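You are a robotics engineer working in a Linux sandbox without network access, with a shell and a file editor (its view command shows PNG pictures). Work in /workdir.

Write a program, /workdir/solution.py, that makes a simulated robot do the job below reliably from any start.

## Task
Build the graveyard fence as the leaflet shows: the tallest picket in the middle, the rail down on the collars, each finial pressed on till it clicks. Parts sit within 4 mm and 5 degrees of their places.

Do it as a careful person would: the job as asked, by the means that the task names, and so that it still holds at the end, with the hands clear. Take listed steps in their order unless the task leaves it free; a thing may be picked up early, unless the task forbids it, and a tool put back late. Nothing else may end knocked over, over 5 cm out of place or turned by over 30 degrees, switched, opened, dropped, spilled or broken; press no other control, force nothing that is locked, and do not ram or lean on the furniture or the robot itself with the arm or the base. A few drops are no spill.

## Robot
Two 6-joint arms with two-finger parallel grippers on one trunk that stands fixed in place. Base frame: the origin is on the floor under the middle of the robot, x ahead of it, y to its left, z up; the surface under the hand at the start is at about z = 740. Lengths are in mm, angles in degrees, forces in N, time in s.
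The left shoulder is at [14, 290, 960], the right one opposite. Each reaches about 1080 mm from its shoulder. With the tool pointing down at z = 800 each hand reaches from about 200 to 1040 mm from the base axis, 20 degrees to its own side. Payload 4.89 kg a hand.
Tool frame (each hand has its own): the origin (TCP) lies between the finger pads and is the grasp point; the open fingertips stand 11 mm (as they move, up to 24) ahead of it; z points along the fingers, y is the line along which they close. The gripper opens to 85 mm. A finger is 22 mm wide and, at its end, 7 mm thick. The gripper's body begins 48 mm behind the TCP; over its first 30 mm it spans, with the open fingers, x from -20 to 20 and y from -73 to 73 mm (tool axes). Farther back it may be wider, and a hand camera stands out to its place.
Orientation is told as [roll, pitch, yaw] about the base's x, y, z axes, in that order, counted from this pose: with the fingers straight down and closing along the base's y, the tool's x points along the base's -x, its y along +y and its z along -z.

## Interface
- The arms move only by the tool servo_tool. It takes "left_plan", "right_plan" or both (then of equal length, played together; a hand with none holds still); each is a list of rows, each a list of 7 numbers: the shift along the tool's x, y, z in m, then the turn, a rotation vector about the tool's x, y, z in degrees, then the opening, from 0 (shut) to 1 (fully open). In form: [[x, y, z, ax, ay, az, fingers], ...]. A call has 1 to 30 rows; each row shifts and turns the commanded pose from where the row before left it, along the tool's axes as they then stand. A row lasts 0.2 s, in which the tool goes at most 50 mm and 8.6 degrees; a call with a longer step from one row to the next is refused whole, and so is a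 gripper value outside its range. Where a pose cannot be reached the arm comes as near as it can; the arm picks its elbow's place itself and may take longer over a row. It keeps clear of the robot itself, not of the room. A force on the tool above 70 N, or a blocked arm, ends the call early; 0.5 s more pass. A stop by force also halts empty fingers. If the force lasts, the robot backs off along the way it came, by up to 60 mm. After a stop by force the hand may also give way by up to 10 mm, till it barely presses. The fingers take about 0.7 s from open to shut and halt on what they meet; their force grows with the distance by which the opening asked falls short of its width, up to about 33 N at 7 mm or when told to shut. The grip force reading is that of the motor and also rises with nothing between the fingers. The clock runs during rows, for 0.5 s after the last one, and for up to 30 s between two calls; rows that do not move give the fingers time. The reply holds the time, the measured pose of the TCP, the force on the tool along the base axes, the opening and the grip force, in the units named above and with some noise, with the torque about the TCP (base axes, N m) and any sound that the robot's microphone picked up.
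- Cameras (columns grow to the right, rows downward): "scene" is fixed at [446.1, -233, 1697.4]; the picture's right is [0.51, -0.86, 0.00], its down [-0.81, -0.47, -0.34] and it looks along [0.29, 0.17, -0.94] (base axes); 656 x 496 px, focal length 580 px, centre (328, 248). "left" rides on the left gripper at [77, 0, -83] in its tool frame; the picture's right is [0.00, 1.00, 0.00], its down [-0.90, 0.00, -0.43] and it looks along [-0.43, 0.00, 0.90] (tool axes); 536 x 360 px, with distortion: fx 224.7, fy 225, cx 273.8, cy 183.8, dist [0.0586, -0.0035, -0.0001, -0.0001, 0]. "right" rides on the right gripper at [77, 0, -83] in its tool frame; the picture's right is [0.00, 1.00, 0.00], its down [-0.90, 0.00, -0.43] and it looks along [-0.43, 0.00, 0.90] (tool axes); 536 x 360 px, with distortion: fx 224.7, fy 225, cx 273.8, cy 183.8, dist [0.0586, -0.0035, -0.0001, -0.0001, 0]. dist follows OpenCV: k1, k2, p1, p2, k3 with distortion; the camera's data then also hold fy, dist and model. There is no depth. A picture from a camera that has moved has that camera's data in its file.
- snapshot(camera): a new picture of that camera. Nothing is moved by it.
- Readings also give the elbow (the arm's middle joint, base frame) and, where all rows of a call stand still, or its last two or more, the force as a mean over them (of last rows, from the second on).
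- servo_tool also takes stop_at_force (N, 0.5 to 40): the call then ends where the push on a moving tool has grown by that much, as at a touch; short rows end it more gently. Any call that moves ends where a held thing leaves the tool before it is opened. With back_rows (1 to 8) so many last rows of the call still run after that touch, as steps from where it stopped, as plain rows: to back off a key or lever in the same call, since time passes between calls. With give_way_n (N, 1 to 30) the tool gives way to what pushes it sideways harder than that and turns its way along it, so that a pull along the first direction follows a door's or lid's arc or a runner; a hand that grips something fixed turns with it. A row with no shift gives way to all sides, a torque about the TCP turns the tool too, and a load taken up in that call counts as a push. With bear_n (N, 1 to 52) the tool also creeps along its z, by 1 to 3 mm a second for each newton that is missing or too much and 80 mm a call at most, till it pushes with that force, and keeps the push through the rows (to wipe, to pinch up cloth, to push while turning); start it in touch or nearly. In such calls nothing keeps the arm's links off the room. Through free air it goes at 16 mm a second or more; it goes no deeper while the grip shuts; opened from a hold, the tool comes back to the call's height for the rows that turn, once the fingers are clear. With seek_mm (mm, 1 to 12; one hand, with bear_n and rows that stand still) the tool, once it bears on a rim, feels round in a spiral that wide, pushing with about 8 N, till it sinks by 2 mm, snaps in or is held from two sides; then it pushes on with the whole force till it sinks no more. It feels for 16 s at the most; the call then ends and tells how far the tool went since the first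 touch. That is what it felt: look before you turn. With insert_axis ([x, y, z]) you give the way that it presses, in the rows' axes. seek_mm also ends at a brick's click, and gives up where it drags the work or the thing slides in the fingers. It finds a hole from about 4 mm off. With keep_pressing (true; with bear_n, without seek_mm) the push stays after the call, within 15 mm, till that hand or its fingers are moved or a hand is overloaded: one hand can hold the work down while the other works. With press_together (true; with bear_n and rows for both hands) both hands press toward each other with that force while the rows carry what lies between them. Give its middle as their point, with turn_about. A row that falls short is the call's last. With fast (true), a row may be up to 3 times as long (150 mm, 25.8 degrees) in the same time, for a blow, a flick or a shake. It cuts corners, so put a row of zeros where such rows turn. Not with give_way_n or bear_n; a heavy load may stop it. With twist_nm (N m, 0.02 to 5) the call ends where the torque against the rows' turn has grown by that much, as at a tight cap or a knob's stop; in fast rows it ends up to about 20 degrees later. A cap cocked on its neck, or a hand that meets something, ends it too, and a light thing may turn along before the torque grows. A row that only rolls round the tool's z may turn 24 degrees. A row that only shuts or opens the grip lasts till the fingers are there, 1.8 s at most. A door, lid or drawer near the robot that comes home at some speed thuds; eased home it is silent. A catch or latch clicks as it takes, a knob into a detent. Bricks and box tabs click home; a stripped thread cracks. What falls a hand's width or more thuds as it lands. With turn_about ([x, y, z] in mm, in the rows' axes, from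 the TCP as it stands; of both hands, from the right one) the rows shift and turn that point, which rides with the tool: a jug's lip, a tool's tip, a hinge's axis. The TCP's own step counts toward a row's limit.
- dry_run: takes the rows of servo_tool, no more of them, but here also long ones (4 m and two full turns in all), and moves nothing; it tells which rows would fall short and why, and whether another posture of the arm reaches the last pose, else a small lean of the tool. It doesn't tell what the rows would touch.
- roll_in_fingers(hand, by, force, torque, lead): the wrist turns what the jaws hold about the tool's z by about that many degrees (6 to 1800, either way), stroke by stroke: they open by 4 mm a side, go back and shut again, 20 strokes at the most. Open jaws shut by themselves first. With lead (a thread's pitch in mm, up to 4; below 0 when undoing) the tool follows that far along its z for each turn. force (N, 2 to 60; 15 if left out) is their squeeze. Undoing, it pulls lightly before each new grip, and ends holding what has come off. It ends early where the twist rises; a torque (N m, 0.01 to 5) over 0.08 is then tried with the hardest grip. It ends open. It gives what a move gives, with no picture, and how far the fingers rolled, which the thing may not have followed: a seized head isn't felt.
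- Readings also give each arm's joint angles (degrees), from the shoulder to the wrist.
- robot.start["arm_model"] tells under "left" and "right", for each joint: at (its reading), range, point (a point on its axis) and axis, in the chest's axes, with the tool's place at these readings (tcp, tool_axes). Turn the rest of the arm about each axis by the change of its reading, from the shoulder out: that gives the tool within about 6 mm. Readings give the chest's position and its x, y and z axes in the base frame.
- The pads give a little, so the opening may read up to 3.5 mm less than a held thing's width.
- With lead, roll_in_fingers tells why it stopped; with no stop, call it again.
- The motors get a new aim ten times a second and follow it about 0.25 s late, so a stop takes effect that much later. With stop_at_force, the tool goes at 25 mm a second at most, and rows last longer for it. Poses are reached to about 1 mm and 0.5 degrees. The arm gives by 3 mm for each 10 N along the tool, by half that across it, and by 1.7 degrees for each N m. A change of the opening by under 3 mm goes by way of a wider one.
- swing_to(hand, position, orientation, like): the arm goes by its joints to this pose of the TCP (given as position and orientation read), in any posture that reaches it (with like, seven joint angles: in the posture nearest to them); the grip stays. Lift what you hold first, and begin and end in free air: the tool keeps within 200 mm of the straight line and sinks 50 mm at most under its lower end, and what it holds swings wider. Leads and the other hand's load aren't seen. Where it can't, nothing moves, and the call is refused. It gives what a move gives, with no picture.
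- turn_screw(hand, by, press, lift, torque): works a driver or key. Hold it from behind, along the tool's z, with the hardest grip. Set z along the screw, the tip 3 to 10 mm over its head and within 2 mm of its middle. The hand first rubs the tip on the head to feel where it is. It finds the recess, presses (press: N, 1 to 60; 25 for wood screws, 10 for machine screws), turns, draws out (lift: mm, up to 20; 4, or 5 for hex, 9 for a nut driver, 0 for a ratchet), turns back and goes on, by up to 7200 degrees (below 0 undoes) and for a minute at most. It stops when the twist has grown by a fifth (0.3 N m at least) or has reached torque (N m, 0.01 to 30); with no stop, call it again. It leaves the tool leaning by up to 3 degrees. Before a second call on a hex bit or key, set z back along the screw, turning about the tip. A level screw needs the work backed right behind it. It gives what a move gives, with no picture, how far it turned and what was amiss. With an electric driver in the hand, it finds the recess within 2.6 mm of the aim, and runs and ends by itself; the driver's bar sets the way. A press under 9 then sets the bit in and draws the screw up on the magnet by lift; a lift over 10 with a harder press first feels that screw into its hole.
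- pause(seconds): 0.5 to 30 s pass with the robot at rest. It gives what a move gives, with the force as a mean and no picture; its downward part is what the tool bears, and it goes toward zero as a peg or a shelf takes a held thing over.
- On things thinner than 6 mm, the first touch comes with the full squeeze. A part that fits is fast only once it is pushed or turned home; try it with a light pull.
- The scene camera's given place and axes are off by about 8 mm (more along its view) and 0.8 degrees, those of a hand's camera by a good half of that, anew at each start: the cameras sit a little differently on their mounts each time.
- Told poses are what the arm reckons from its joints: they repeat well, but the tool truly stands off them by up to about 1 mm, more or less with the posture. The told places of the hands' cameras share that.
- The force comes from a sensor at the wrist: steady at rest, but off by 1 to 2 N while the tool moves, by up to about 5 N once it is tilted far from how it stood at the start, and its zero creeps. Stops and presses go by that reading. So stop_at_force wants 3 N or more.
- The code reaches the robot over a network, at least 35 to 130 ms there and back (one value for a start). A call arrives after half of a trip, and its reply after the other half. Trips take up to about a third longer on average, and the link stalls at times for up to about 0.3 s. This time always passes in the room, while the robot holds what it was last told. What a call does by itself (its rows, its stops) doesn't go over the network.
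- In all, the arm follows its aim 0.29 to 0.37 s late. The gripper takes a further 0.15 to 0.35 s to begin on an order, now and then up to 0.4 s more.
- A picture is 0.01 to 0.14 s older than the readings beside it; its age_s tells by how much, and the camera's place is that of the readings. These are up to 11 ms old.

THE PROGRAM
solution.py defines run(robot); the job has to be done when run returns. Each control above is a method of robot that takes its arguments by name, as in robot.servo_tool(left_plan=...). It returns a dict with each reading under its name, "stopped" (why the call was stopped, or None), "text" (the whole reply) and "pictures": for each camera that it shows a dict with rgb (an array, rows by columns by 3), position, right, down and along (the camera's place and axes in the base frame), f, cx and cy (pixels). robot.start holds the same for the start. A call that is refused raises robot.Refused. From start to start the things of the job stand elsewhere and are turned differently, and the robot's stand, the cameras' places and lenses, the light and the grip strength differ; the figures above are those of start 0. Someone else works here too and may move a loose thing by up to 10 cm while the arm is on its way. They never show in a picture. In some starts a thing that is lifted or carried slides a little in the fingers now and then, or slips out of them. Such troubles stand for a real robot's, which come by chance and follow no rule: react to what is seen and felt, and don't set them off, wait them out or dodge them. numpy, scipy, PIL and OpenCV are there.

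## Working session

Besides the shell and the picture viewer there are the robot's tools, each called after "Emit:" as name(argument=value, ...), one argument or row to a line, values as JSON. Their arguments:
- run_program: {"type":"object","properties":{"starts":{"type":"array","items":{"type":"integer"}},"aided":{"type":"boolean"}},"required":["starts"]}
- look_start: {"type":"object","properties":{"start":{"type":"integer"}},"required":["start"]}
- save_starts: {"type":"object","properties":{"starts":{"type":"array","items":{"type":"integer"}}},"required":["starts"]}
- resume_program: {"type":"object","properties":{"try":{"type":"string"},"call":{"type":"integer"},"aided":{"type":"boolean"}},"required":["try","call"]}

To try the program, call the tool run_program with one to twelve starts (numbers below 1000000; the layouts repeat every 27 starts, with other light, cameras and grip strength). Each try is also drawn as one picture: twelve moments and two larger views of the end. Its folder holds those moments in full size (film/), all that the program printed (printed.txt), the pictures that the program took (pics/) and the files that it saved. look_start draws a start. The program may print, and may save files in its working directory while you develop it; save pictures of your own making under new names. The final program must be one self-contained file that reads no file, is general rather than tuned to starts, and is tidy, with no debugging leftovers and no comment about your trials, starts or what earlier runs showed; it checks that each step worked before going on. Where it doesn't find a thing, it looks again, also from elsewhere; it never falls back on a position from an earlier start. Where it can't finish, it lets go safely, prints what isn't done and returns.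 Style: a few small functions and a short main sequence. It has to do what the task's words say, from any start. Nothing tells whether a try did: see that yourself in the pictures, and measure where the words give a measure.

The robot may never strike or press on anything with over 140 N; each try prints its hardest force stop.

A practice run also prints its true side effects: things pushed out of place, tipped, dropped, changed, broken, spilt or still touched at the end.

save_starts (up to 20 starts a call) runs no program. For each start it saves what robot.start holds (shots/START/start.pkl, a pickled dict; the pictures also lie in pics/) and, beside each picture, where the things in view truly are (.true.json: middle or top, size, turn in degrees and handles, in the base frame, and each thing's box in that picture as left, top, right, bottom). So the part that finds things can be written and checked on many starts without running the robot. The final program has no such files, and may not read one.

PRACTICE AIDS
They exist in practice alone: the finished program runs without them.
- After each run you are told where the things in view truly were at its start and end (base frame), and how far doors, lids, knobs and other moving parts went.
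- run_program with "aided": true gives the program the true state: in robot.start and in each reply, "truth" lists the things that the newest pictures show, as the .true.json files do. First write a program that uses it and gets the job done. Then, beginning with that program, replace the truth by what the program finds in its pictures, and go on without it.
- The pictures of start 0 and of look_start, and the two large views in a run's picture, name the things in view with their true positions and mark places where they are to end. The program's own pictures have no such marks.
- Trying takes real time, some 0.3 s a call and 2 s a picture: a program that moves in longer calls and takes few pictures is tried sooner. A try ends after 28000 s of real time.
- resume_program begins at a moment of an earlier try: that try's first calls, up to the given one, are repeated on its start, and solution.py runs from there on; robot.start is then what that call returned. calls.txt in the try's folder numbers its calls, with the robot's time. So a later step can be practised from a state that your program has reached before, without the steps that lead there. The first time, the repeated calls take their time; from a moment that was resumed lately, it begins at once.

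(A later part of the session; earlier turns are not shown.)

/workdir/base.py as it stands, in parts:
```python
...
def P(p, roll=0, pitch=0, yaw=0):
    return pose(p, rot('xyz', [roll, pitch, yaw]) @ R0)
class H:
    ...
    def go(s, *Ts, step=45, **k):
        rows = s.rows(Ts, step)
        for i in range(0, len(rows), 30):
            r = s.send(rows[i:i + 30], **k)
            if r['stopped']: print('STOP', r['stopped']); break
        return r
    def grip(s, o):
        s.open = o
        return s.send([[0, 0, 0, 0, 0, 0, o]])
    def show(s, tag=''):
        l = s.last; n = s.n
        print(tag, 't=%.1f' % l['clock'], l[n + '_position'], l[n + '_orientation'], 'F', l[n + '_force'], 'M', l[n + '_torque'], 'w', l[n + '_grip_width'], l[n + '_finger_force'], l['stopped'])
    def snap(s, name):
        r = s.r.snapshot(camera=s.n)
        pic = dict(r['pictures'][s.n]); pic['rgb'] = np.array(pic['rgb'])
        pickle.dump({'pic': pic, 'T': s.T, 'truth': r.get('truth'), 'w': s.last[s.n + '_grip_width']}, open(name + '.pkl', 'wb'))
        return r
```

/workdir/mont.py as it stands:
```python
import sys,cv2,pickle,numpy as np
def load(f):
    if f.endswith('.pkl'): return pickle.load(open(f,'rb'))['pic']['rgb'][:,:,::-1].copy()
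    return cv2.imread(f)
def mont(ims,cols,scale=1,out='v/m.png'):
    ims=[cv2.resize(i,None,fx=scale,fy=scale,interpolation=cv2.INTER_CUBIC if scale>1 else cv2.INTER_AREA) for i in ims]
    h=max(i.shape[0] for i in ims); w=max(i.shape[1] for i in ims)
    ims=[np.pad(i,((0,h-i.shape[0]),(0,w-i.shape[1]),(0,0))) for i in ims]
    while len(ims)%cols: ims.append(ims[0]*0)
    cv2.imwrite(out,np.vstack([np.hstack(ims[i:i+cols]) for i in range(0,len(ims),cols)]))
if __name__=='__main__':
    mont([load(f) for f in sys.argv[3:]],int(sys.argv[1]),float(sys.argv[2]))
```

Emit:
run_program(
  starts=[9],
  aided=true,
)

```text
start 9: the program ran to its end; ended at 162 s after 113 calls; force stops 0; side effects: none; picture: runs/005_start9/film.png
truly, at the start (base frame, mm): fence sill middle [760.0, -54.0, 760.0], turned -90.0 degrees; short picket middle [530.0, 145.0, 765.0], turned -90.0 degrees; medium picket middle [543.0, 45.0, 765.0], turned -90.0 degrees; tall picket middle [555.0, 195.0, 765.0], turned -90.0 degrees; medium picket middle [543.0, 95.0, 765.0], turned -90.0 degrees; short picket middle [531.0, -5.0, 765.0], turned -90.0 degrees; fence rail middle [619.0, -209.0, 764.0], turned -90.0 degrees; finial middle [480.0, -317.0, 777.0], turned 93.0 degrees; finial middle [539.0, -263.0, 777.0], turned 90.0 degrees; finial middle [410.0, -187.0, 768.0], turned 141.0 degrees; finial middle [463.0, -146.0, 777.0], turned 75.0 degrees; finial middle [412.0, -21.0, 768.0], turned 108.0 degrees; blue jeans middle [620.0, 379.0, 804.0], its own corners (two of the hem, then the upper outer ends) [[576.0, 293.0, 807.0], [552.0, 316.0, 808.0], [715.0, 360.0, 812.0], [713.0, 347.0, 819.0]], the middle of its top edge [721.0, 469.0, 809.0], 25%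 lying open; folded blue jeans middle [611.0, 379.0, 779.0], turned -89.0 degrees; orange t-shirt middle [602.0, -521.0, 793.0], its own corners (two of the hem, then the upper outer ends) [[722.0, -501.0, 795.0], [718.0, -566.0, 790.0], [631.0, -592.0, 791.0], [636.0, -450.0, 793.0]], the middle of its top edge [727.0, -522.0, 789.0], 27% lying open; folded blue jeans middle [617.0, 389.0, 753.0], turned -91.0 degrees
truly, at the end (base frame, mm): fence sill middle [760.0, -54.0, 760.0], turned -90.0 degrees; short picket middle [759.0, -186.0, 831.0], turned -113.0 degrees; medium picket middle [760.0, 12.0, 844.0], turned -115.0 degrees; tall picket middle [760.0, -54.0, 856.0], turned -115.0 degrees; medium picket middle [759.0, -120.0, 844.0], turned -113.0 degrees; short picket middle [761.0, 78.0, 831.0], turned -90.0 degrees; fence rail middle [760.0, -54.0, 864.0], turned -90.0 degrees; finial middle [480.0, -317.0, 777.0], turned 93.0 degrees; finial middle [539.0, -263.0, 777.0], turned 90.0 degrees; finial middle [410.0, -187.0, 768.0], turned 141.0 degrees; finial middle [463.0, -146.0, 777.0], turned 75.0 degrees; finial middle [412.0, -21.0, 768.0], turned 108.0 degrees; leaflet middle [934.0, -127.0, 873.0], turned -92.0 degrees; blue jeans middle [620.0, 379.0, 804.0], its own corners (two of the hem, then the upper outer ends) [[576.0, 293.0, 807.0], [552.0, 316.0, 808.0], [715.0, 360.0, 812.0], [713.0, 347.0, 819.0]], the middle of its top edge [721.0, 469.0, 809.0], 25% lying open; folded blue jeans middle [611.0, 379.0, 779.0], turned -89.0 degrees; parts board middle [554.0, -70.0, 752.0], turned -90.0 degrees
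2, 0.1] M [0.16, 0.35, -0.05] w 15.5 21.9 None
hover t=117.5 [748.6, 78.2, 871.8] [0.1, -49.7, -0.2] F [-2.8, 0.7, 1.0] M [-0.06, -0.14, -0.11] w 15.5 22.0 None
STOP stopped in row 2 (left hand): the force on the tool changed by as much as was asked; the commanded pose now lies on the row's line, as far along as the tool got
ins t=120.4 [748.6, 77.7, 832.9] [0.0, -50.1, -0.1] F [-3.0, 0.4, 1.8] M [-0.05, -0.15, -0.08] w 15.5 21.8 stopped in row 2 (left hand): the force on the tool changed by as much as was asked; the commanded pose now lies on the row's line, as far along as the tool got
-30.74181414529812
[([759.0, -186.0, 831.0], -113.0, 0), ([760.0, 12.0, 844.0], -115.0, 0), ([760.0, -54.0, 856.0], -115.0, 0), ([759.0, -120.0, 844.0], -113.0, 0), ([761.0, 78.0, 831.0], -90.0, 0)]
down t=137.2 [619.2, -307.8, 778.1] [0.2, 0.0, 89.7] F [0.2, 0.0, 0.8] M [0.01, 0.03, 0.01] w 55.2 0.0 None
grip t=139.7 [619.5, -307.8, 780.2] [-0.1, 0.0, 89.7] F [1.5, 0.0, 4.6] M [-0.01, 0.08, -0.02] w 31.9 21.9 None
lifted t=142.8 [618.0, -308.1, 1018.3] [-0.1, -0.1, 89.8] F [0.0, -0.3, -0.8] M [-0.04, 0.01, 0.0] w 31.9 21.6 None
[([618.0, -209.0, 1002.0], -90.0, 0)]
[([759.0, -54.0, 978.0], -90.0, 0)]
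rail 90 t=151.8 [759.9, -153.4, 969.5] [0.2, 0.0, 89.8] F [0.3, 0.1, -0.1] M [-0.08, 0.04, 0.01] w 31.9 22.0 None
[([760.0, -54.0, 953.0], -90.0, 0)]
rail 65 t=153.7 [759.6, -152.5, 944.8] [0.2, 0.0, 89.8] F [0.2, -0.1, 0.3] M [-0.06, 0.05, 0.0] w 31.9 21.5 None
[([760.0, -53.0, 928.0], -90.0, 0)]
rail 40 t=155.6 [760.2, -153.3, 919.7] [-0.2, -0.2, 90.3] F [-0.2, 0.3, 0.1] M [-0.12, -0.01, 0.01] w 31.9 22.3 None
[([759.0, -54.0, 904.0], -90.0, 0)]
rail 15 t=157.4 [760.2, -153.2, 894.5] [-0.2, -0.1, 89.7] F [0.2, -0.1, 0.3] M [-0.06, 0.05, 0.01] w 31.9 22.4 None
[([760.0, -54.0, 878.0], -90.0, 0)]
STOP stopped in row 1 (right hand): the force on the tool changed by as much as was asked; the commanded pose now lies on the row's line, as far along as the tool got
rail -8 t=159.1 [760.3, -153.3, 880.2] [-0.1, -0.1, 90.2] F [0.0, -0.5, 1.8] M [0.12, 0.02, -0.04] w 31.9 22.1 stopped in row 1 (right hand): the force on the tool changed by as much as was asked; the commanded pose now lies on the row's line, as far along as the tool got
[([760.0, -54.0, 864.0], -90.0, 0)]
[([760.0, -54.0, 864.0], -90.0, 0)] [([759.0, -186.0, 831.0], -113.0, 0), ([760.0, 12.0, 844.0], -115.0, 0), ([760.0, -54.0, 856.0], -115.0, 0), ([759.0, -120.0, 844.0], -113.0, 0), ([761.0, 78.0, 831.0], -90.0, 0)]
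```

View /workdir/v/m.png

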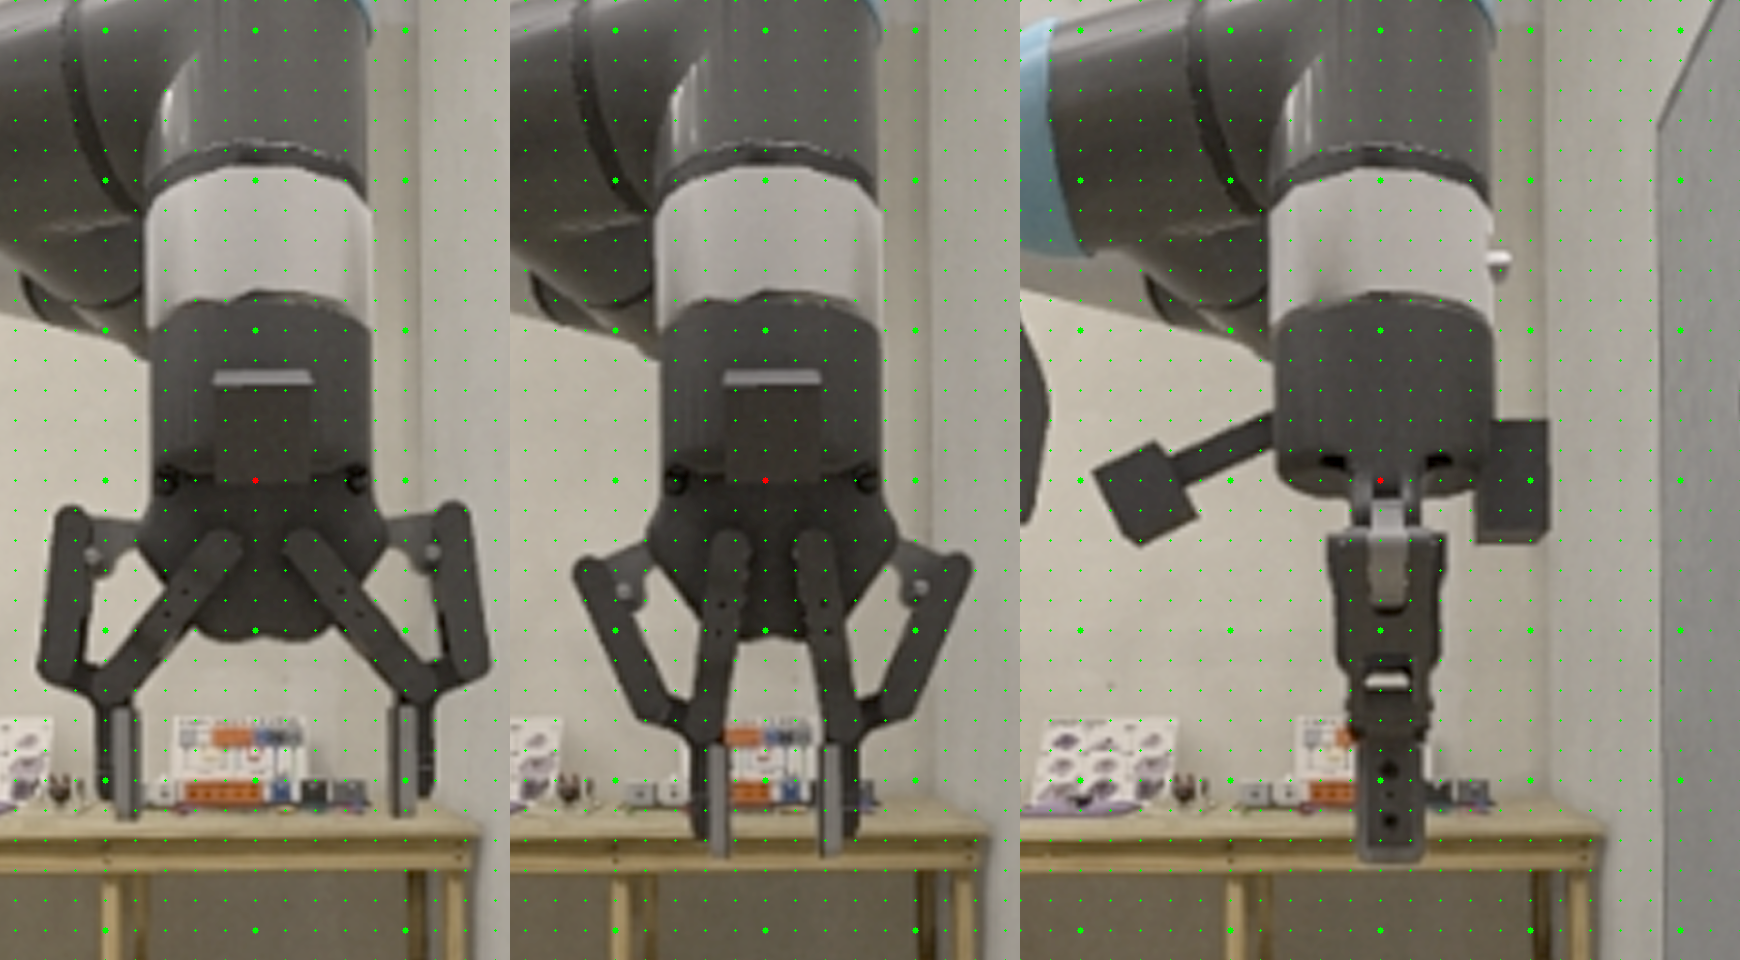

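```bash
cd /workdir
grep -E "grip|down|^-" runs/005_start9/printed.txt | cut -c1-150; D=runs/005_start9; python3 mont.py 3 1.1 $D/p1.pkl $D/p2_1.pkl $D/r0.pkl $D/r1.pkl $D/r3.pkl $D/r5_15.pkl
cat base.py > solution.py; cat >> solution.py <<'E'
def tr(r, name):
    return [(t['centre'], t['yaw'], t['tilt']) for t in r['truth'] if name in t['name']] if isinstance(r['truth'], list) else [(t['centre'], t['yaw'], t['tilt']) for t in r['truth']['things'] if name in t['name']]
def fix(h, T):
    h.go(T); h.go(T)
def at(p, pitch, yaw, z0):
    T = P(p, 0, pitch, yaw); T[:3, 3] -= z0 * T[:3, 2]; return T
def up(T, d):
    T = T.copy(); T[2, 3] += d; return T
def extra(r):
    return {k: v for k, v in r.items() if not k.startswith(('left', 'right', 'chest', 'truth', 'text', 'pictures', 'clock'))}
def run(robot):
    L, R = H(robot, 'left'), H(robot, 'right')
    L.go(P([500, 250, 1020], 0, -50, -35))
    jobs = [((480, -317, 749), (759, -186, 913.5), 25, 19, 8), ((539, -263, 749), (761, 78, 913.5), 25, 19, 14), ((410, -187, 740), (759, -120, 938.5), 0, 19, 8), ((463, -146, 749), (760, 12, 938.5), 40, 19, 12), ((412, -21, 740), (760, -54, 963.5), 25, 35, 12)]
    for i, (f, top, tilt, h, z0) in enumerate(jobs):
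        G = at([f[0], f[1], f[2] + h], -tilt, 0, z0); R.open = 0.55
        T = R.T; T[2, 3] = 1060
        R.go(T, up(G, 280), up(G, 100)); fix(R, up(G, 55)); R.snap('f0_%d' % i); R.go(G, stop_at_force=6); R.show('down'); R.grip(0); R.show('grip')
        R.go(up(G, 40), step=15); R.go(up(G, 280))
        Q = at([top[0], top[1], top[2] + h], -tilt, 10, z0)
        R.go(up(Q, 90), up(Q, 25)); fix(R, up(Q, 6)); R.show('hover'); r = R.snap('f1_%d' % i); print(tr(r, 'finial'))
        for F in (5, 10, 15, 20):
            r = R.go(up(Q, -30), stop_at_force=F, step=5); R.show('F%d' % F); print(R.T[2, 3] - Q[2, 3], extra(r), [t for t in tr(r, 'finial') if abs(t[0][1] - top[1]) < 20 and t[0][2] > 850])
            if 'click' in r['text']: break
        R.snap('f2_%d' % i)
        R.grip(0.55); R.go(up(R.T, 70)); r = L.snap('f3_%d' % i); print(tr(r, 'finial'))
E
```

```text
down t=7.5 [531.8, 194.9, 776.6] [0.0, 40.0, 0.4] F [3.3, -1.2, -0.5] M [0.16, 0.44, -0.04] w 30.4 0.1 None
grip t=9.1 [531.8, 195.0, 776.6] [0.0, 40.0, 0.4] F [3.8, -1.4, -0.2] M [0.21, 0.46, -0.1] w 15.5 21.6 None
-31.041814145298076
down t=32.6 [531.6, 94.9, 776.5] [0.1, 39.9, -0.2] F [2.8, -1.9, -0.5] M [0.23, 0.39, -0.11] w 30.7 0.0 None
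grip t=33.9 [531.6, 95.0, 776.5] [0.1, 39.9, 0.3] F [3.7, -1.4, -0.1] M [0.18, 0.45, -0.07] w 15.5 21.6 None
-3.5418141452980763
down t=58.1 [531.0, 45.1, 776.7] [-0.2, 39.7, 0.2] F [3.7, -1.7, -0.6] M [0.21, 0.5, -0.09] w 30.7 0.0 None
grip t=59.6 [531.1, 45.2, 776.7] [-0.2, 39.7, 0.2] F [3.2, -1.1, -0.7] M [0.14, 0.44, -0.03] w 15.5 22.2 None
-31.24181414529812
down t=83.1 [531.0, 144.8, 775.7] [0.0, 40.2, 0.0] F [3.1, -1.3, 0.4] M [0.16, 0.32, -0.06] w 30.7 0.0 None
grip t=84.4 [531.1, 144.8, 775.8] [0.0, 40.1, 0.0] F [2.8, -1.3, 0.7] M [0.17, 0.26, -0.07] w 15.5 22.0 None
-3.2418141452981217
down t=107.7 [531.6, -4.6, 777.5] [-0.1, 39.5, 0.2] F [3.7, -1.3, 0.5] M [0.16, 0.39, -0.06] w 30.7 0.1 None
grip t=109.2 [531.7, -4.6, 777.5] [-0.1, 39.5, 0.2] F [3.0, -1.2, 0.1] M [0.16, 0.35, -0.05] w 15.5 21.9 None
-30.74181414529812
down t=137.2 [619.2, -307.8, 778.1] [0.2, 0.0, 89.7] F [0.2, 0.0, 0.8] M [0.01, 0.03, 0.01] w 55.2 0.0 None
grip t=139.7 [619.5, -307.8, 780.2] [-0.1, 0.0, 89.7] F [1.5, 0.0, 4.6] M [-0.01, 0.08, -0.02] w 31.9 21.9 None
```

Emit:
resume_program(
  try="005_start9",
  call=112,
  aided=true,
)

```text
start 9: the program ran to its end; ended at 301 s after 101 calls; force stops 0; side effects: none; picture: runs/006_start9/film.png
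truly, at the start (base frame, mm): fence sill middle [760.0, -54.0, 760.0], turned -90.0 degrees; short picket middle [530.0, 145.0, 765.0], turned -90.0 degrees; medium picket middle [543.0, 45.0, 765.0], turned -90.0 degrees; tall picket middle [555.0, 195.0, 765.0], turned -90.0 degrees; medium picket middle [543.0, 95.0, 765.0], turned -90.0 degrees; short picket middle [531.0, -5.0, 765.0], turned -90.0 degrees; fence rail middle [619.0, -209.0, 764.0], turned -90.0 degrees; finial middle [480.0, -317.0, 777.0], turned 93.0 degrees; finial middle [539.0, -263.0, 777.0], turned 90.0 degrees; finial middle [410.0, -187.0, 768.0], turned 141.0 degrees; finial middle [463.0, -146.0, 777.0], turned 75.0 degrees; finial middle [412.0, -21.0, 768.0], turned 108.0 degrees; blue jeans middle [620.0, 379.0, 804.0], its own corners (two of the hem, then the upper outer ends) [[576.0, 293.0, 807.0], [552.0, 316.0, 808.0], [715.0, 360.0, 812.0], [713.0, 347.0, 819.0]], the middle of its top edge [721.0, 469.0, 809.0], 25% lying open; folded blue jeans middle [611.0, 379.0, 779.0], turned -89.0 degrees; orange t-shirt middle [602.0, -521.0, 793.0], its own corners (two of the hem, then the upper outer ends) [[722.0, -501.0, 795.0], [718.0, -566.0, 790.0], [631.0, -592.0, 791.0], [636.0, -450.0, 793.0]], the middle of its top edge [727.0, -522.0, 789.0], 27% lying open; folded blue jeans middle [617.0, 389.0, 753.0], turned -91.0 degrees
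truly, at the end (base frame, mm): fence sill middle [760.0, -54.0, 760.0], turned -90.0 degrees; short picket middle [758.0, -186.0, 831.0], turned -113.0 degrees; medium picket middle [760.0, 12.0, 844.0], turned -115.0 degrees; tall picket middle [760.0, -54.0, 856.0], turned -115.0 degrees; medium picket middle [759.0, -120.0, 844.0], turned -113.0 degrees; short picket middle [760.0, 78.0, 831.0], turned -91.0 degrees; fence rail middle [760.0, -54.0, 864.0], turned -90.0 degrees; finial middle [758.0, -186.0, 926.0], turned 103.0 degrees; finial middle [760.0, 78.0, 926.0], turned 99.0 degrees; finial middle [759.0, -120.0, 951.0], turned 151.0 degrees; finial middle [760.0, 12.0, 951.0], turned 85.0 degrees; finial middle [760.0, -54.0, 976.0], turned 118.0 degrees; blue jeans middle [620.0, 379.0, 804.0], its own corners (two of the hem, then the upper outer ends) [[576.0, 293.0, 807.0], [552.0, 316.0, 808.0], [715.0, 360.0, 812.0], [713.0, 347.0, 819.0]], the middle of its top edge [721.0, 469.0, 809.0], 25% lying open; leaflet middle [934.0, -127.0, 873.0], turned -92.0 degrees; folded blue jeans middle [611.0, 379.0, 779.0], turned -89.0 degrees; folded blue jeans middle [617.0, 389.0, 753.0], turned -91.0 degrees
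lies on the row's line, as far along as the tool got
-14.575693444439821 {'stopped': "stopped in row 7 (right hand): the force on the tool changed by as much as was asked; the commanded pose now lies on the row's line, as far along as the tool got", 'heard': 'snap', 'stopped in row 7 (right hand)': "the force on the tool changed by as much as was asked; the commanded pose now lies on the row's line, as far along as the tool got"} [([761.0, -55.0, 976.0], 118.0, 0)]
STOP stopped in row 4 (right hand): the force on the tool changed by as much as was asked; the commanded pose now lies on the row's line, as far along as the tool got
F10 t=295.1 [754.6, -54.5, 994.9] [-0.2, -25.3, 10.2] F [0.7, -0.4, 0.9] M [0.13, 0.09, 0.02] w 22.9 21.8 stopped in row 4 (right hand): the force on the tool changed by as much as was asked; the commanded pose now lies on the row's line, as far along as the tool got
-14.475693444439798 {'stopped': "stopped in row 4 (right hand): the force on the tool changed by as much as was asked; the commanded pose now lies on the row's line, as far along as the tool got", 'stopped in row 4 (right hand)': "the force on the tool changed by as much as was asked; the commanded pose now lies on the row's line, as far along as the tool got"} [([760.0, -54.0, 976.0], 118.0, 0)]
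STOP stopped in row 4 (right hand): the force on the tool changed by as much as was asked; the commanded pose now lies on the row's line, as far along as the tool got
F15 t=296.6 [755.6, -54.3, 993.1] [-0.1, -24.9, 10.1] F [0.6, -0.8, -1.2] M [0.11, 0.14, 0.02] w 22.3 21.4 stopped in row 4 (right hand): the force on the tool changed by as much as was asked; the commanded pose now lies on the row's line, as far along as the tool got
-16.275693444439753 {'stopped': "stopped in row 4 (right hand): the force on the tool changed by as much as was asked; the commanded pose now lies on the row's line, as far along as the tool got", 'stopped in row 4 (right hand)': "the force on the tool changed by as much as was asked; the commanded pose now lies on the row's line, as far along as the tool got"} [([760.0, -54.0, 977.0], 118.0, 0)]
F20 t=297.9 [754.4, -55.0, 992.1] [0.2, -25.5, 10.0] F [0.7, -1.2, 19.6] M [0.04, 0.03, 0.01] w 22.3 22.1 None
-17.275693444439753 {'stopped': None} [([760.0, -55.0, 976.0], 118.0, 0)]
[([758.0, -186.0, 926.0], 103.0, 0), ([760.0, 78.0, 926.0], 99.0, 0), ([759.0, -120.0, 951.0], 151.0, 0), ([760.0, 12.0, 951.0], 85.0, 0), ([760.0, -54.0, 976.0], 118.0, 0)]
```

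View /workdir/v/m.png

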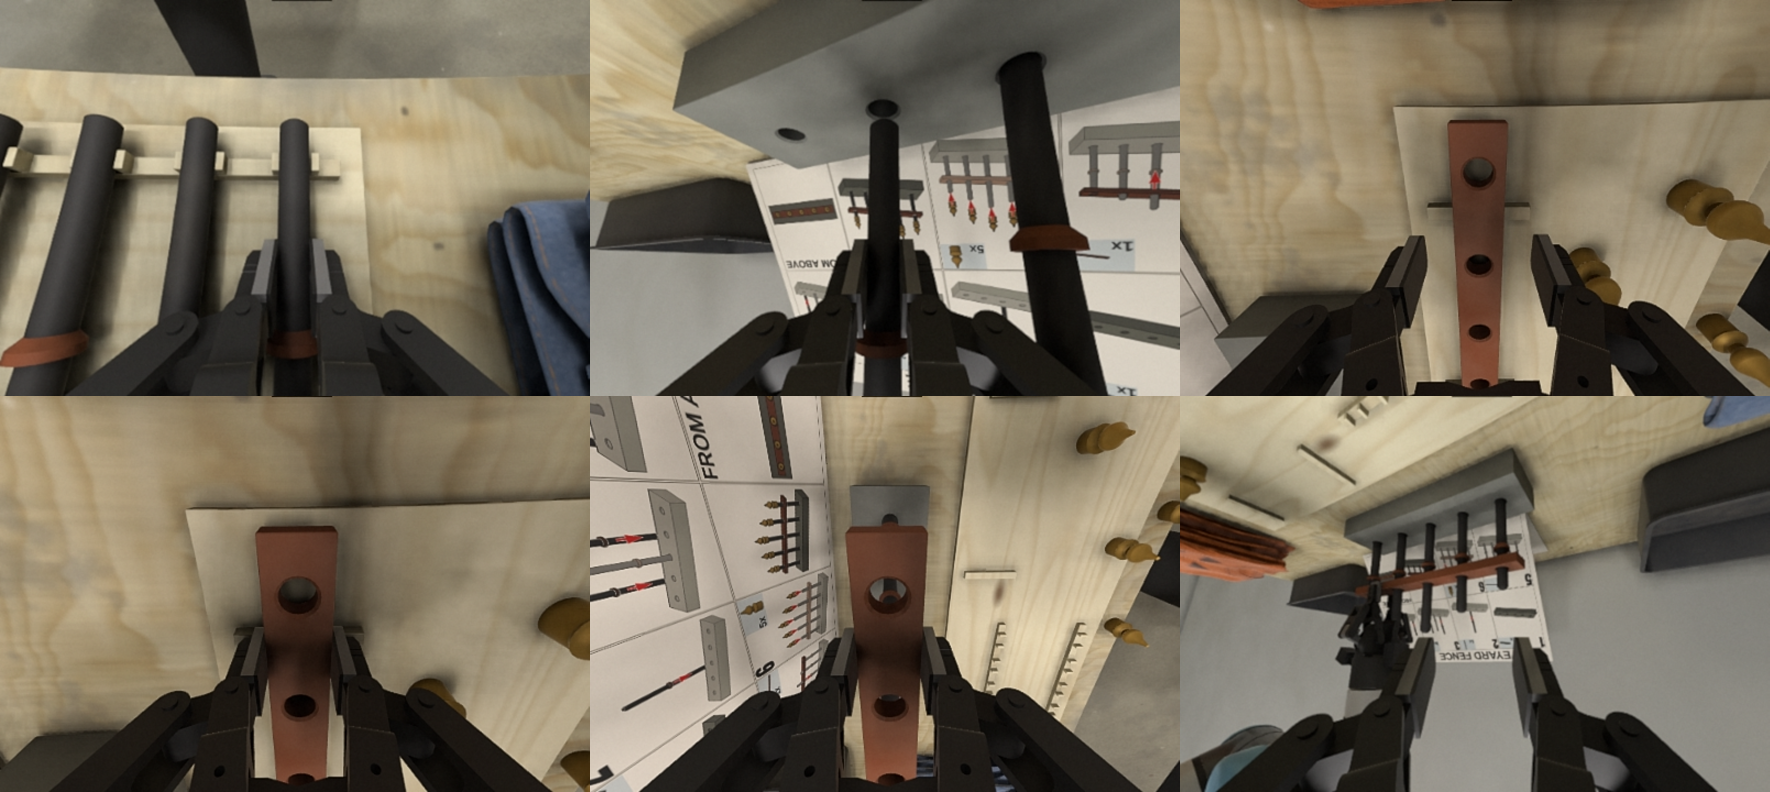

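```bash
cd /workdir; grep -v "^STOP" runs/006_start9/printed.txt | sed -E 's/stopped in row [0-9]+ \(right hand\)[^}]*got//g; s/"//g' | awk '{print substr($0,1,135)}' | grep -v "^\[" | head -60; grep -c snap runs/006_start9/printed.txt; grep -o "'heard': '[^']*'" runs/006_start9/printed.txt; grep -n heard runs/006_start9/printed.txt | cut -c1-12;  D=runs/006_start9; python3 mont.py 3 1.1 $D/f0_0.pkl $D/f1_0.pkl $D/f2_0.pkl $D/f1_2.pkl $D/f1_3.pkl $D/f3_4.pkl
```

```text
down t=173.3 [476.9, -316.9, 775.7] [-0.3, -25.0, 0.1] F [0.6, -0.9, -0.2] M [0.08, 0.1, 0.0] w 47.1 0.0 None
grip t=174.8 [476.9, -317.2, 775.6] [-0.3, -25.0, 0.1] F [0.6, -0.8, 0.2] M [0.08, 0.11, 0.0] w 25.1 21.5 None
hover t=182.4 [756.3, -187.3, 945.5] [0.1, -25.0, 10.3] F [0.6, -0.7, 0.2] M [0.04, 0.1, 0.01] w 25.1 22.3 None
F5 t=184.6 [755.7, -186.7, 924.7] [0.1, -25.0, 10.3] F [0.4, -1.1, 1.0] M [0.06, 0.06, 0.01] w 25.1 21.8 
-15.050462296293176 {'stopped': } [([759.0, -187.0, 926.0], 104.0, 0)]
F10 t=185.8 [755.7, -186.6, 924.5] [0.1, -25.1, 9.8] F [0.4, -0.9, 1.2] M [0.08, 0.01, 0.02] w 25.1 21.9 
-15.250462296293222 {'stopped': } [([759.0, -187.0, 926.0], 103.0, 1)]
F15 t=187.1 [755.7, -187.0, 923.2] [0.1, -25.0, 9.8] F [0.9, -0.9, -0.8] M [0.05, 0.12, 0.01] w 25.1 21.7 
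-16.550462296293176 {'stopped': } [([759.0, -187.0, 926.0], 103.0, 1)]
F20 t=188.7 [755.9, -186.5, 922.8] [-0.3, -25.5, 9.9] F [0.4, -1.0, 1.2] M [0.09, 0.05, 0.0] w 25.1 21.4 
-16.950462296293267 {'stopped': } [([760.0, -187.0, 926.0], 103.0, 0)]
down t=200.2 [533.5, -263.0, 780.8] [-0.2, -25.0, 0.2] F [0.9, -0.6, -0.1] M [0.06, 0.15, -0.01] w 46.8 0.0 None
grip t=201.7 [533.5, -263.1, 780.9] [-0.2, -25.0, 0.1] F [0.5, -0.9, 0.0] M [0.08, 0.1, 0.03] w 25.1 21.7 None
hover t=209.9 [755.0, 76.4, 951.4] [0.1, -25.1, 10.1] F [0.9, -0.7, 0.1] M [0.04, 0.17, -0.01] w 25.1 21.8 None
F5 t=212.1 [755.1, 77.2, 930.0] [0.0, -25.0, 10.1] F [0.8, -0.5, 1.1] M [0.18, 0.04, 0.03] w 25.1 21.5 
-15.18830901851311 {'stopped': } [([761.0, 78.0, 926.0], 100.0, 0)]
F10 t=213.3 [755.4, 77.4, 930.0] [-0.1, -24.9, 10.1] F [0.9, -0.8, 1.9] M [0.09, 0.14, 0.01] w 25.1 22.1 
-15.18830901851311 {'stopped': } [([762.0, 78.0, 926.0], 100.0, 0)]
F15 t=214.8 [754.9, 77.5, 929.2] [0.0, -25.5, 10.1] F [0.8, -0.2, 0.7] M [0.17, 0.05, 0.0] w 25.1 21.1 
-15.988309018513064 {'stopped': } [([761.0, 78.0, 926.0], 100.0, 0)]
F20 t=216.3 [755.1, 76.9, 928.7] [0.1, -24.8, 9.7] F [0.6, -0.6, 1.5] M [0.19, 0.13, 0.05] w 25.1 21.8 
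-16.488309018513064 {'stopped': } [([761.0, 77.0, 926.0], 99.0, 0)]
down t=228.0 [410.1, -186.9, 766.3] [0.1, 0.0, 0.2] F [0.3, -0.3, 0.4] M [0.04, 0.06, 0.01] w 46.8 0.1 None
grip t=229.9 [410.2, -186.9, 766.5] [-0.2, -0.3, -0.2] F [0.0, 0.1, 0.5] M [-0.03, 0.03, 0.01] w 25.1 21.9 None
hover t=237.7 [759.0, -119.9, 970.8] [0.1, 0.5, 10.0] F [0.0, -0.1, 0.7] M [0.02, 0.01, -0.01] w 25.1 21.6 None
F5 t=239.8 [759.0, -120.2, 949.5] [0.3, -0.1, 10.0] F [0.4, -0.2, 1.7] M [0.02, 0.02, 0.01] w 25.1 21.9 
-16.0 {'stopped': } [([759.0, -121.0, 951.0], 151.0, 0)]
F10 t=241.1 [759.3, -120.2, 949.4] [0.2, -0.3, 10.0] F [0.4, -0.2, 1.3] M [-0.03, 0.01, 0.02] w 25.1 22.1 
-16.100000000000023 {'stopped': } [([759.0, -121.0, 951.0], 151.0, 0)]
F15 t=242.5 [759.0, -120.0, 948.6] [-0.1, -0.3, 10.0] F [0.7, -0.4, -0.4] M [0.06, 0.07, -0.01] w 25.1 22.2 
-16.899999999999977 {'stopped': } [([759.0, -121.0, 951.0], 151.0, 0)]
F20 t=244.0 [759.6, -119.9, 947.9] [-0.2, 0.3, 10.0] F [0.8, 0.0, 1.2] M [0.11, 0.01, -0.01] w 25.1 21.5 
-17.600000000000023 {'stopped': } [([759.0, -121.0, 951.0], 151.0, 0)]
down t=254.8 [455.0, -145.5, 777.3] [0.0, -39.9, 0.0] F [0.7, -1.3, -0.2] M [0.07, 0.09, 0.04] w 46.8 0.0 None
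grip t=256.2 [454.9, -145.4, 777.4] [0.0, -39.9, 0.0] F [1.1, -1.4, -0.2] M [0.08, 0.14, 0.06] w 25.1 21.3 None
hover t=264.0 [752.8, 10.6, 972.2] [0.1, -40.3, 9.9] F [1.1, -1.6, -0.5] M [0.1, 0.1, 0.06] w 25.1 22.1 None
F5 t=266.2 [752.7, 11.1, 951.2] [0.1, -40.2, 9.9] F [1.4, -1.6, -1.0] M [0.1, 0.16, 0.09] w 25.1 21.8 
-15.492533317427728 {'stopped': } [([761.0, 12.0, 951.0], 85.0, 0)]
F10 t=267.5 [752.8, 10.7, 951.1] [0.2, -40.0, 9.8] F [1.7, -1.0, 0.9] M [0.16, 0.09, 0.06] w 25.1 22.2 
-15.592533317427751 {'stopped': } [([761.0, 11.0, 951.0], 85.0, 0)]
F15 t=268.9 [752.4, 11.2, 950.2] [0.3, -40.3, 9.7] F [1.5, -1.8, -0.4] M [0.06, 0.06, 0.07] w 25.1 21.1 
-16.49253331742773 {'stopped': } [([761.0, 12.0, 951.0], 85.0, 0)]
F20 t=270.5 [752.3, 10.7, 950.0] [0.0, -40.1, 10.1] F [1.4, -1.0, 0.5] M [0.13, 0.13, 0.04] w 25.1 22.2 
-16.692533317427774 {'stopped': } [([760.0, 11.0, 951.0], 85.0, 0)]
down t=281.8 [406.7, -21.1, 786.2] [-0.3, -25.2, 0.4] F [0.6, -0.9, -0.1] M [0.06, 0.12, 0.0] w 46.8 0.0 None
grip t=283.9 [406.7, -21.1, 786.4] [-0.3, -25.2, 0.4] F [0.4, -0.7, 0.2] M [0.04, 0.06, -0.02] w 22.9 21.9 None
hover t=291.7 [754.9, -55.5, 1015.1] [-0.1, -24.8, 10.2] F [0.7, -0.8, -0.1] M [0.05, 0.12, 0.0] w 22.9 21.7 None
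F5 t=293.8 [755.6, -55.1, 994.8] [0.1, -25.4, 9.6] F [0.9, -0.5, -1.0] M [0.01, 0.15, -0.02] w 22.9 21.5 
-14.575693444439821 {'stopped': } [([761.0, -55.0, 976.0], 118.0, 0)]
F10 t=295.1 [754.6, -54.5, 994.9] [-0.2, -25.3, 10.2] F [0.7, -0.4, 0.9] M [0.13, 0.09, 0.02] w 22.9 21.8 
-14.475693444439798 {'stopped': } [([760.0, -54.0, 976.0], 118.0, 0)]
F15 t=296.6 [755.6, -54.3, 993.1] [-0.1, -24.9, 10.1] F [0.6, -0.8, -1.2] M [0.11, 0.14, 0.02] w 22.3 21.4 
-16.275693444439753 {'stopped': } [([760.0, -54.0, 977.0], 118.0, 0)]
F20 t=297.9 [754.4, -55.0, 992.1] [0.2, -25.5, 10.0] F [0.7, -1.2, 19.6] M [0.04, 0.03, 0.01] w 22.3 22.1 None
-17.275693444439753 {'stopped': None} [([760.0, -55.0, 976.0], 118.0, 0)]
5
'heard': 'snap'
'heard': 'snap'
'heard': 'snap'
'heard': 'snap'
'heard': 'snap'
7:-15.050462
24:-15.18830
41:-16.0 {'s
58:-15.49253
75:-14.57569
```

View /workdir/v/m.png

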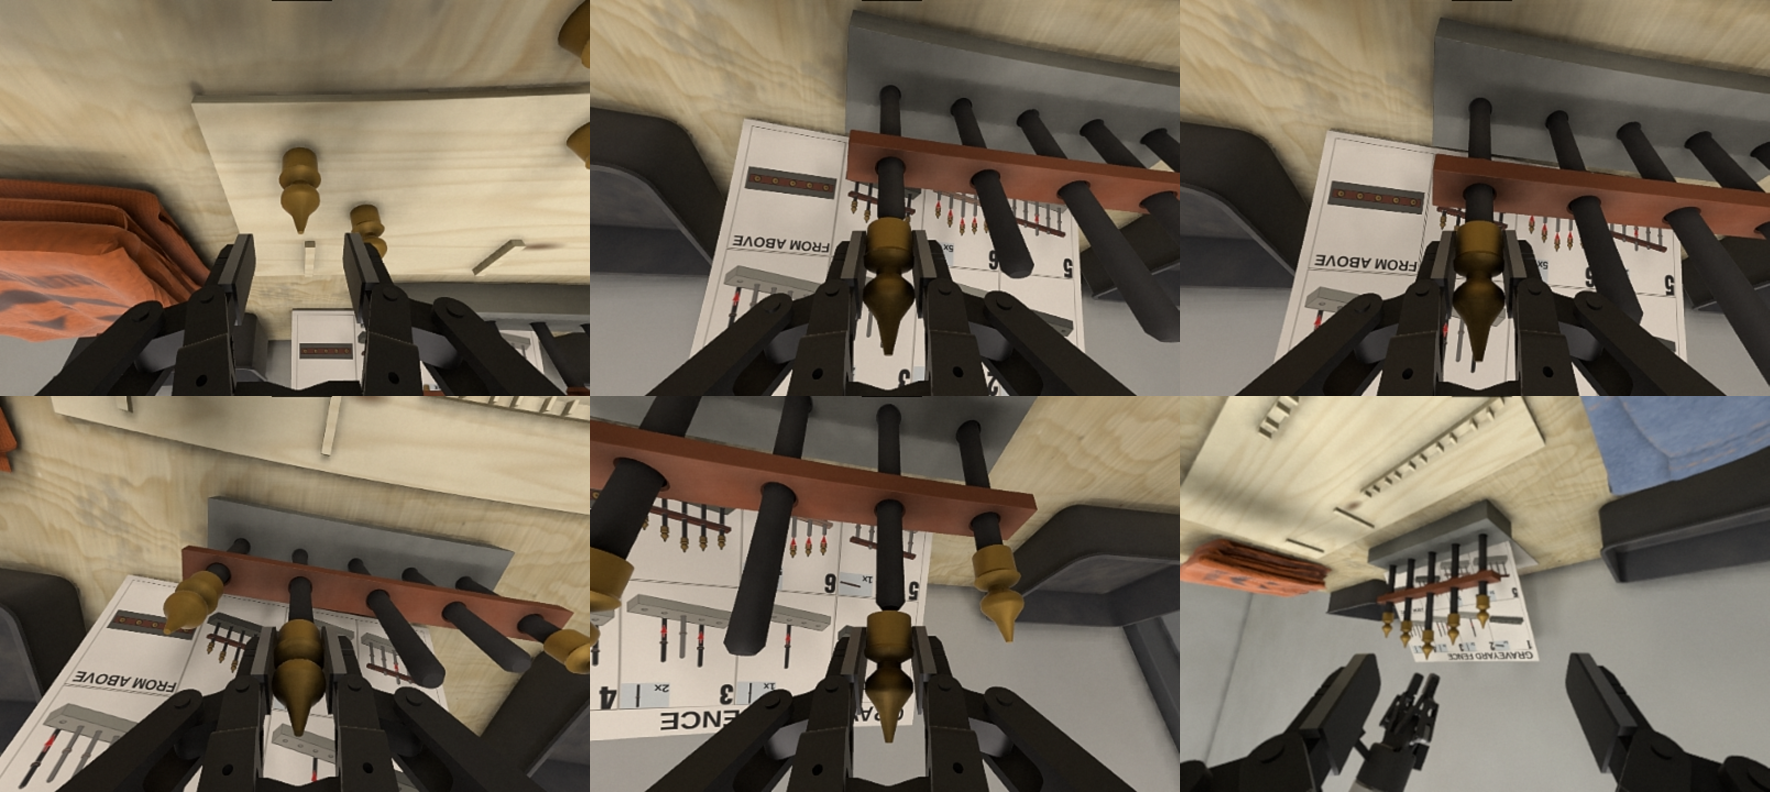

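```bash
cd /workdir
mkdir -p src; cat > src/a_head.py <<'E'
"""Builds the graveyard fence: pickets into the sill, the rail over them, the finials on top.

Lengths are in mm and angles in degrees. Poses are 4 x 4 matrices in the base frame. The hand
cameras are calibrated on the sill; every part is then located by fitting its outline to the
pictures, on the table and again in the fingers.
"""
from dataclasses import dataclass, field
from itertools import product

import cv2
import numpy as np
from scipy.spatial.transform import Rotation

TABLE_Z = 740.0
SILL = (340.0, 89.0, 40.0)
RAIL = (320.0, 32.0, 14.0)
PITCH = 66.0
HOLE_DEPTH = 31.5
PICKET_LENGTH = {"tall picket": 215.0, "medium picket": 190.0, "short picket": 165.0}
PICKET_FOR_HOLE = {0: "tall picket", -1: "medium picket", 1: "medium picket",
                   -2: "short picket", 2: "short picket"}
COLLAR_TOP = 108.5
SOCKET_DEPTH = 15.5
FULL_OPENING = 85.0
UP = np.array([0.0, 0.0, 1.0])
POINT_DOWN = np.diag([-1.0, 1.0, -1.0, 1.0])


class Setback(Exception):
    """A step did not work out; it may be tried again after a new look."""


# ---------------------------------------------------------------- geometry

def shift(x=0.0, y=0.0, z=0.0):
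    pose = np.eye(4)
    pose[:3, 3] = x, y, z
    return pose


def turn(axes, *degrees):
    pose = np.eye(4)
    pose[:3, :3] = Rotation.from_euler(axes, np.squeeze(degrees), degrees=True).as_matrix()
    return pose


def nudge(step):
    """The pose for a shift and a rotation vector, given as six numbers."""
    pose = shift(*step[:3])
    pose[:3, :3] = Rotation.from_rotvec(step[3:], degrees=True).as_matrix()
    return pose


def gap(start, end):
    """The six numbers that nudge one pose into another, along the first one's axes."""
    between = inverse(start) @ end
    return np.r_[between[:3, 3], Rotation.from_matrix(between[:3, :3]).as_rotvec(degrees=True)]


def apart(start, end):
    """Distance and angle between two poses."""
    step = gap(start, end)
    return np.linalg.norm(step[:3]), np.linalg.norm(step[3:])


def inverse(pose):
    return np.linalg.inv(pose)


def carry(pose, points):
    return np.asarray(points, float) @ pose[:3, :3].T + pose[:3, 3]


def raised(pose, height):
    return shift(z=height) @ pose


def heading(vector):
    return np.degrees(np.arctan2(vector[1], vector[0]))


def box(x, y, z):
    return np.array(list(product(x, y, z)), float)


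def lathe(*profile, sides=32):
    """Corners of a round body about the z axis, from (height, radius) pairs."""
    angle = np.linspace(0, 2 * np.pi, sides, endpoint=False)
    return np.vstack([np.c_[r * np.cos(angle), r * np.sin(angle), np.full(sides, h)]
                      for h, r in profile])


E
cat > kin.py <<'E'
exec(open('src/a_head.py').read())
import pickle
d=pickle.load(open('shots/0/start.pkl','rb'))
for n in ('left','right'):
    m=d['arm_model'][n]; p=np.array(m['point']); ax=np.array(m['axis']); tcp=np.array(m['tcp']); tz=np.array(m['tool_axes'])[2]
    fl=lambda v:np.linalg.norm(np.cross(v,ax[1]))
    print(fl(p[3]-p[1]),fl(p[4]-p[3]),(tcp-p[0])@ax[1],(p[6]-p[5])@ax[5],(tcp-p[5])@tz,(p[4]-p[0])@ax[1],(p[3]-p[0])@ax[1],fl(p[1]-p[0]))
import glob
for f in sorted(glob.glob('runs/00[35]*/[abr]?.pkl')):
    o=pickle.load(open(f,'rb')); p=o['pic']; C=np.eye(4); C[:3,:3]=np.array([p['right'],p['down'],p['along']]).T; C[:3,3]=p['position']
    M=inverse(o['T'])@C; print(f[5:],M[:3,3].round(1),Rotation.from_matrix(M[:3,:3]).as_euler('xyz',degrees=True).round(2),p['f'],p['cx'],p['age_s'])
for s in range(27):
    d=pickle.load(open(f'shots/{s}/start.pkl','rb')); p=d['pictures']['left']; q=d['pictures']['right']; print(s,p['rgb'].shape,p['f'],p['cx'],p['cy'],p['dist'],p['model'],q['f'],d['left_orientation'],d['right_orientation']) if s%3==0 else 0
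E
python3 kin.py
```

```text
425.0160758851299 391.9253539642753 -134.03735999999998 99.98283999999998 241.98606999999998 -6.973420000000011 -6.940299999999998 0.04791999999999064
425.00107273999026 391.97784643290754 133.35685 -100.01739000000002 241.96712000000002 6.97969999999998 7.048000000000022 0.031449999999999534
003_start0/a1.pkl [ 76.7   0.1 -82.8] [-2.548e+01 -6.000e-02  8.990e+01] 224.7 273.8 0.072
003_start0/a2.pkl [ 77.   -0.1 -83.1] [-2.546e+01 -5.000e-02  8.989e+01] 224.7 273.8 0.088
003_start0/a3.pkl [ 76.7   0.1 -83.1] [-25.49  -0.1   89.9 ] 224.7 273.8 0.076
003_start0/a4.pkl [ 76.9   0.1 -82.7] [-25.54  -0.16  89.99] 224.7 273.8 0.099
003_start0/a5.pkl [ 77.1  -0.1 -83.2] [-2.563e+01 -7.000e-02  8.989e+01] 224.7 273.8 0.074
003_start0/a6.pkl [ 76.7  -0.  -83. ] [-2.542e+01 -8.000e-02  8.990e+01] 224.7 273.8 0.072
003_start0/b1.pkl [ 78.    0.4 -82. ] [-25.49  -0.1   90.01] 224.7 273.8 0.086
003_start0/b2.pkl [ 78.   0. -82.] [-25.5   -0.15  89.99] 224.7 273.8 0.084
003_start0/b3.pkl [ 77.3   0.2 -81.9] [-25.37  -0.13  90.05] 224.7 273.8 0.093
003_start0/b4.pkl [ 78.2  -0.2 -82.9] [-2.553e+01 -1.000e-02  8.990e+01] 224.7 273.8 0.083
003_start0/b5.pkl [ 77.3  -1.5 -82.8] [-25.5   -0.    89.93] 224.7 273.8 0.093
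003_start0/b6.pkl [ 77.4  -1.5 -82.7] [-2.555e+01  1.000e-02  8.998e+01] 224.7 273.8 0.068
005_start9/r0.pkl [ 77.   0. -83.] [-2.543e+01  4.000e-02  8.988e+01] 224.7 273.8 0.02
005_start9/r1.pkl [ 77.    0.2 -83. ] [-2.543e+01  8.000e-02  8.994e+01] 224.7 273.8 0.046
005_start9/r2.pkl [ 76.9   0.2 -83.1] [-2.537e+01  1.000e-02  8.995e+01] 224.7 273.8 0.036
005_start9/r3.pkl [ 76.9  -0.2 -82.7] [-25.44   0.09  89.95] 224.7 273.8 0.036
005_start9/r4.pkl [ 78.2   0.1 -83.6] [-2.550e+01 -2.000e-02  8.989e+01] 224.7 273.8 0.022
005_start9/r6.pkl [ 78.2  -0.2 -83.6] [-2.551e+01 -2.000e-02  8.990e+01] 224.7 273.8 0.046
0 (360, 536, 3) 224.7 273.8 183.8 [ 0.0586 -0.0035 -0.0001 -0.0001  0.    ] radial 224.7 [0.0, 0.0, 0.1] [-0.2, -0.1, 0.0]
3 (360, 536, 3) 224.7 273.8 183.8 [ 0.0586 -0.0035 -0.0001 -0.0001  0.    ] radial 224.7 [0.0, 0.0, 0.0] [-0.1, 0.0, -0.1]
6 (360, 536, 3) 224.7 273.8 183.8 [ 0.0586 -0.0035 -0.0001 -0.0001  0.    ] radial 224.7 [0.0, -0.1, 0.1] [0.0, 0.0, 0.1]
9 (360, 536, 3) 224.7 273.8 183.8 [ 0.0586 -0.0035 -0.0001 -0.0001  0.    ] radial 224.7 [0.0, 0.0, 0.0] [0.1, 0.0, 0.0]
12 (360, 536, 3) 224.7 273.8 183.8 [ 0.0586 -0.0035 -0.0001 -0.0001  0.    ] radial 224.7 [0.0, 0.0, 0.1] [0.0, -0.1, 0.0]
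15 (360, 536, 3) 224.7 273.8 183.8 [ 0.0586 -0.0035 -0.0001 -0.0001  0.    ] radial 224.7 [0.0, 0.0, 0.0] [-0.1, 0.0, 0.1]
18 (360, 536, 3) 224.7 273.8 183.8 [ 0.0586 -0.0035 -0.0001 -0.0001  0.    ] radial 224.7 [0.0, 0.0, 0.0] [0.0, 0.0, 0.0]
21 (360, 536, 3) 224.7 273.8 183.8 [ 0.0586 -0.0035 -0.0001 -0.0001  0.    ] radial 224.7 [0.0, 0.0, 0.1] [0.0, 0.0, 0.0]
24 (360, 536, 3) 224.7 273.8 183.8 [ 0.0586 -0.0035 -0.0001 -0.0001  0.    ] radial 224.7 [0.0, 0.0, 0.0] [0.1, 0.1, 0.0]
```

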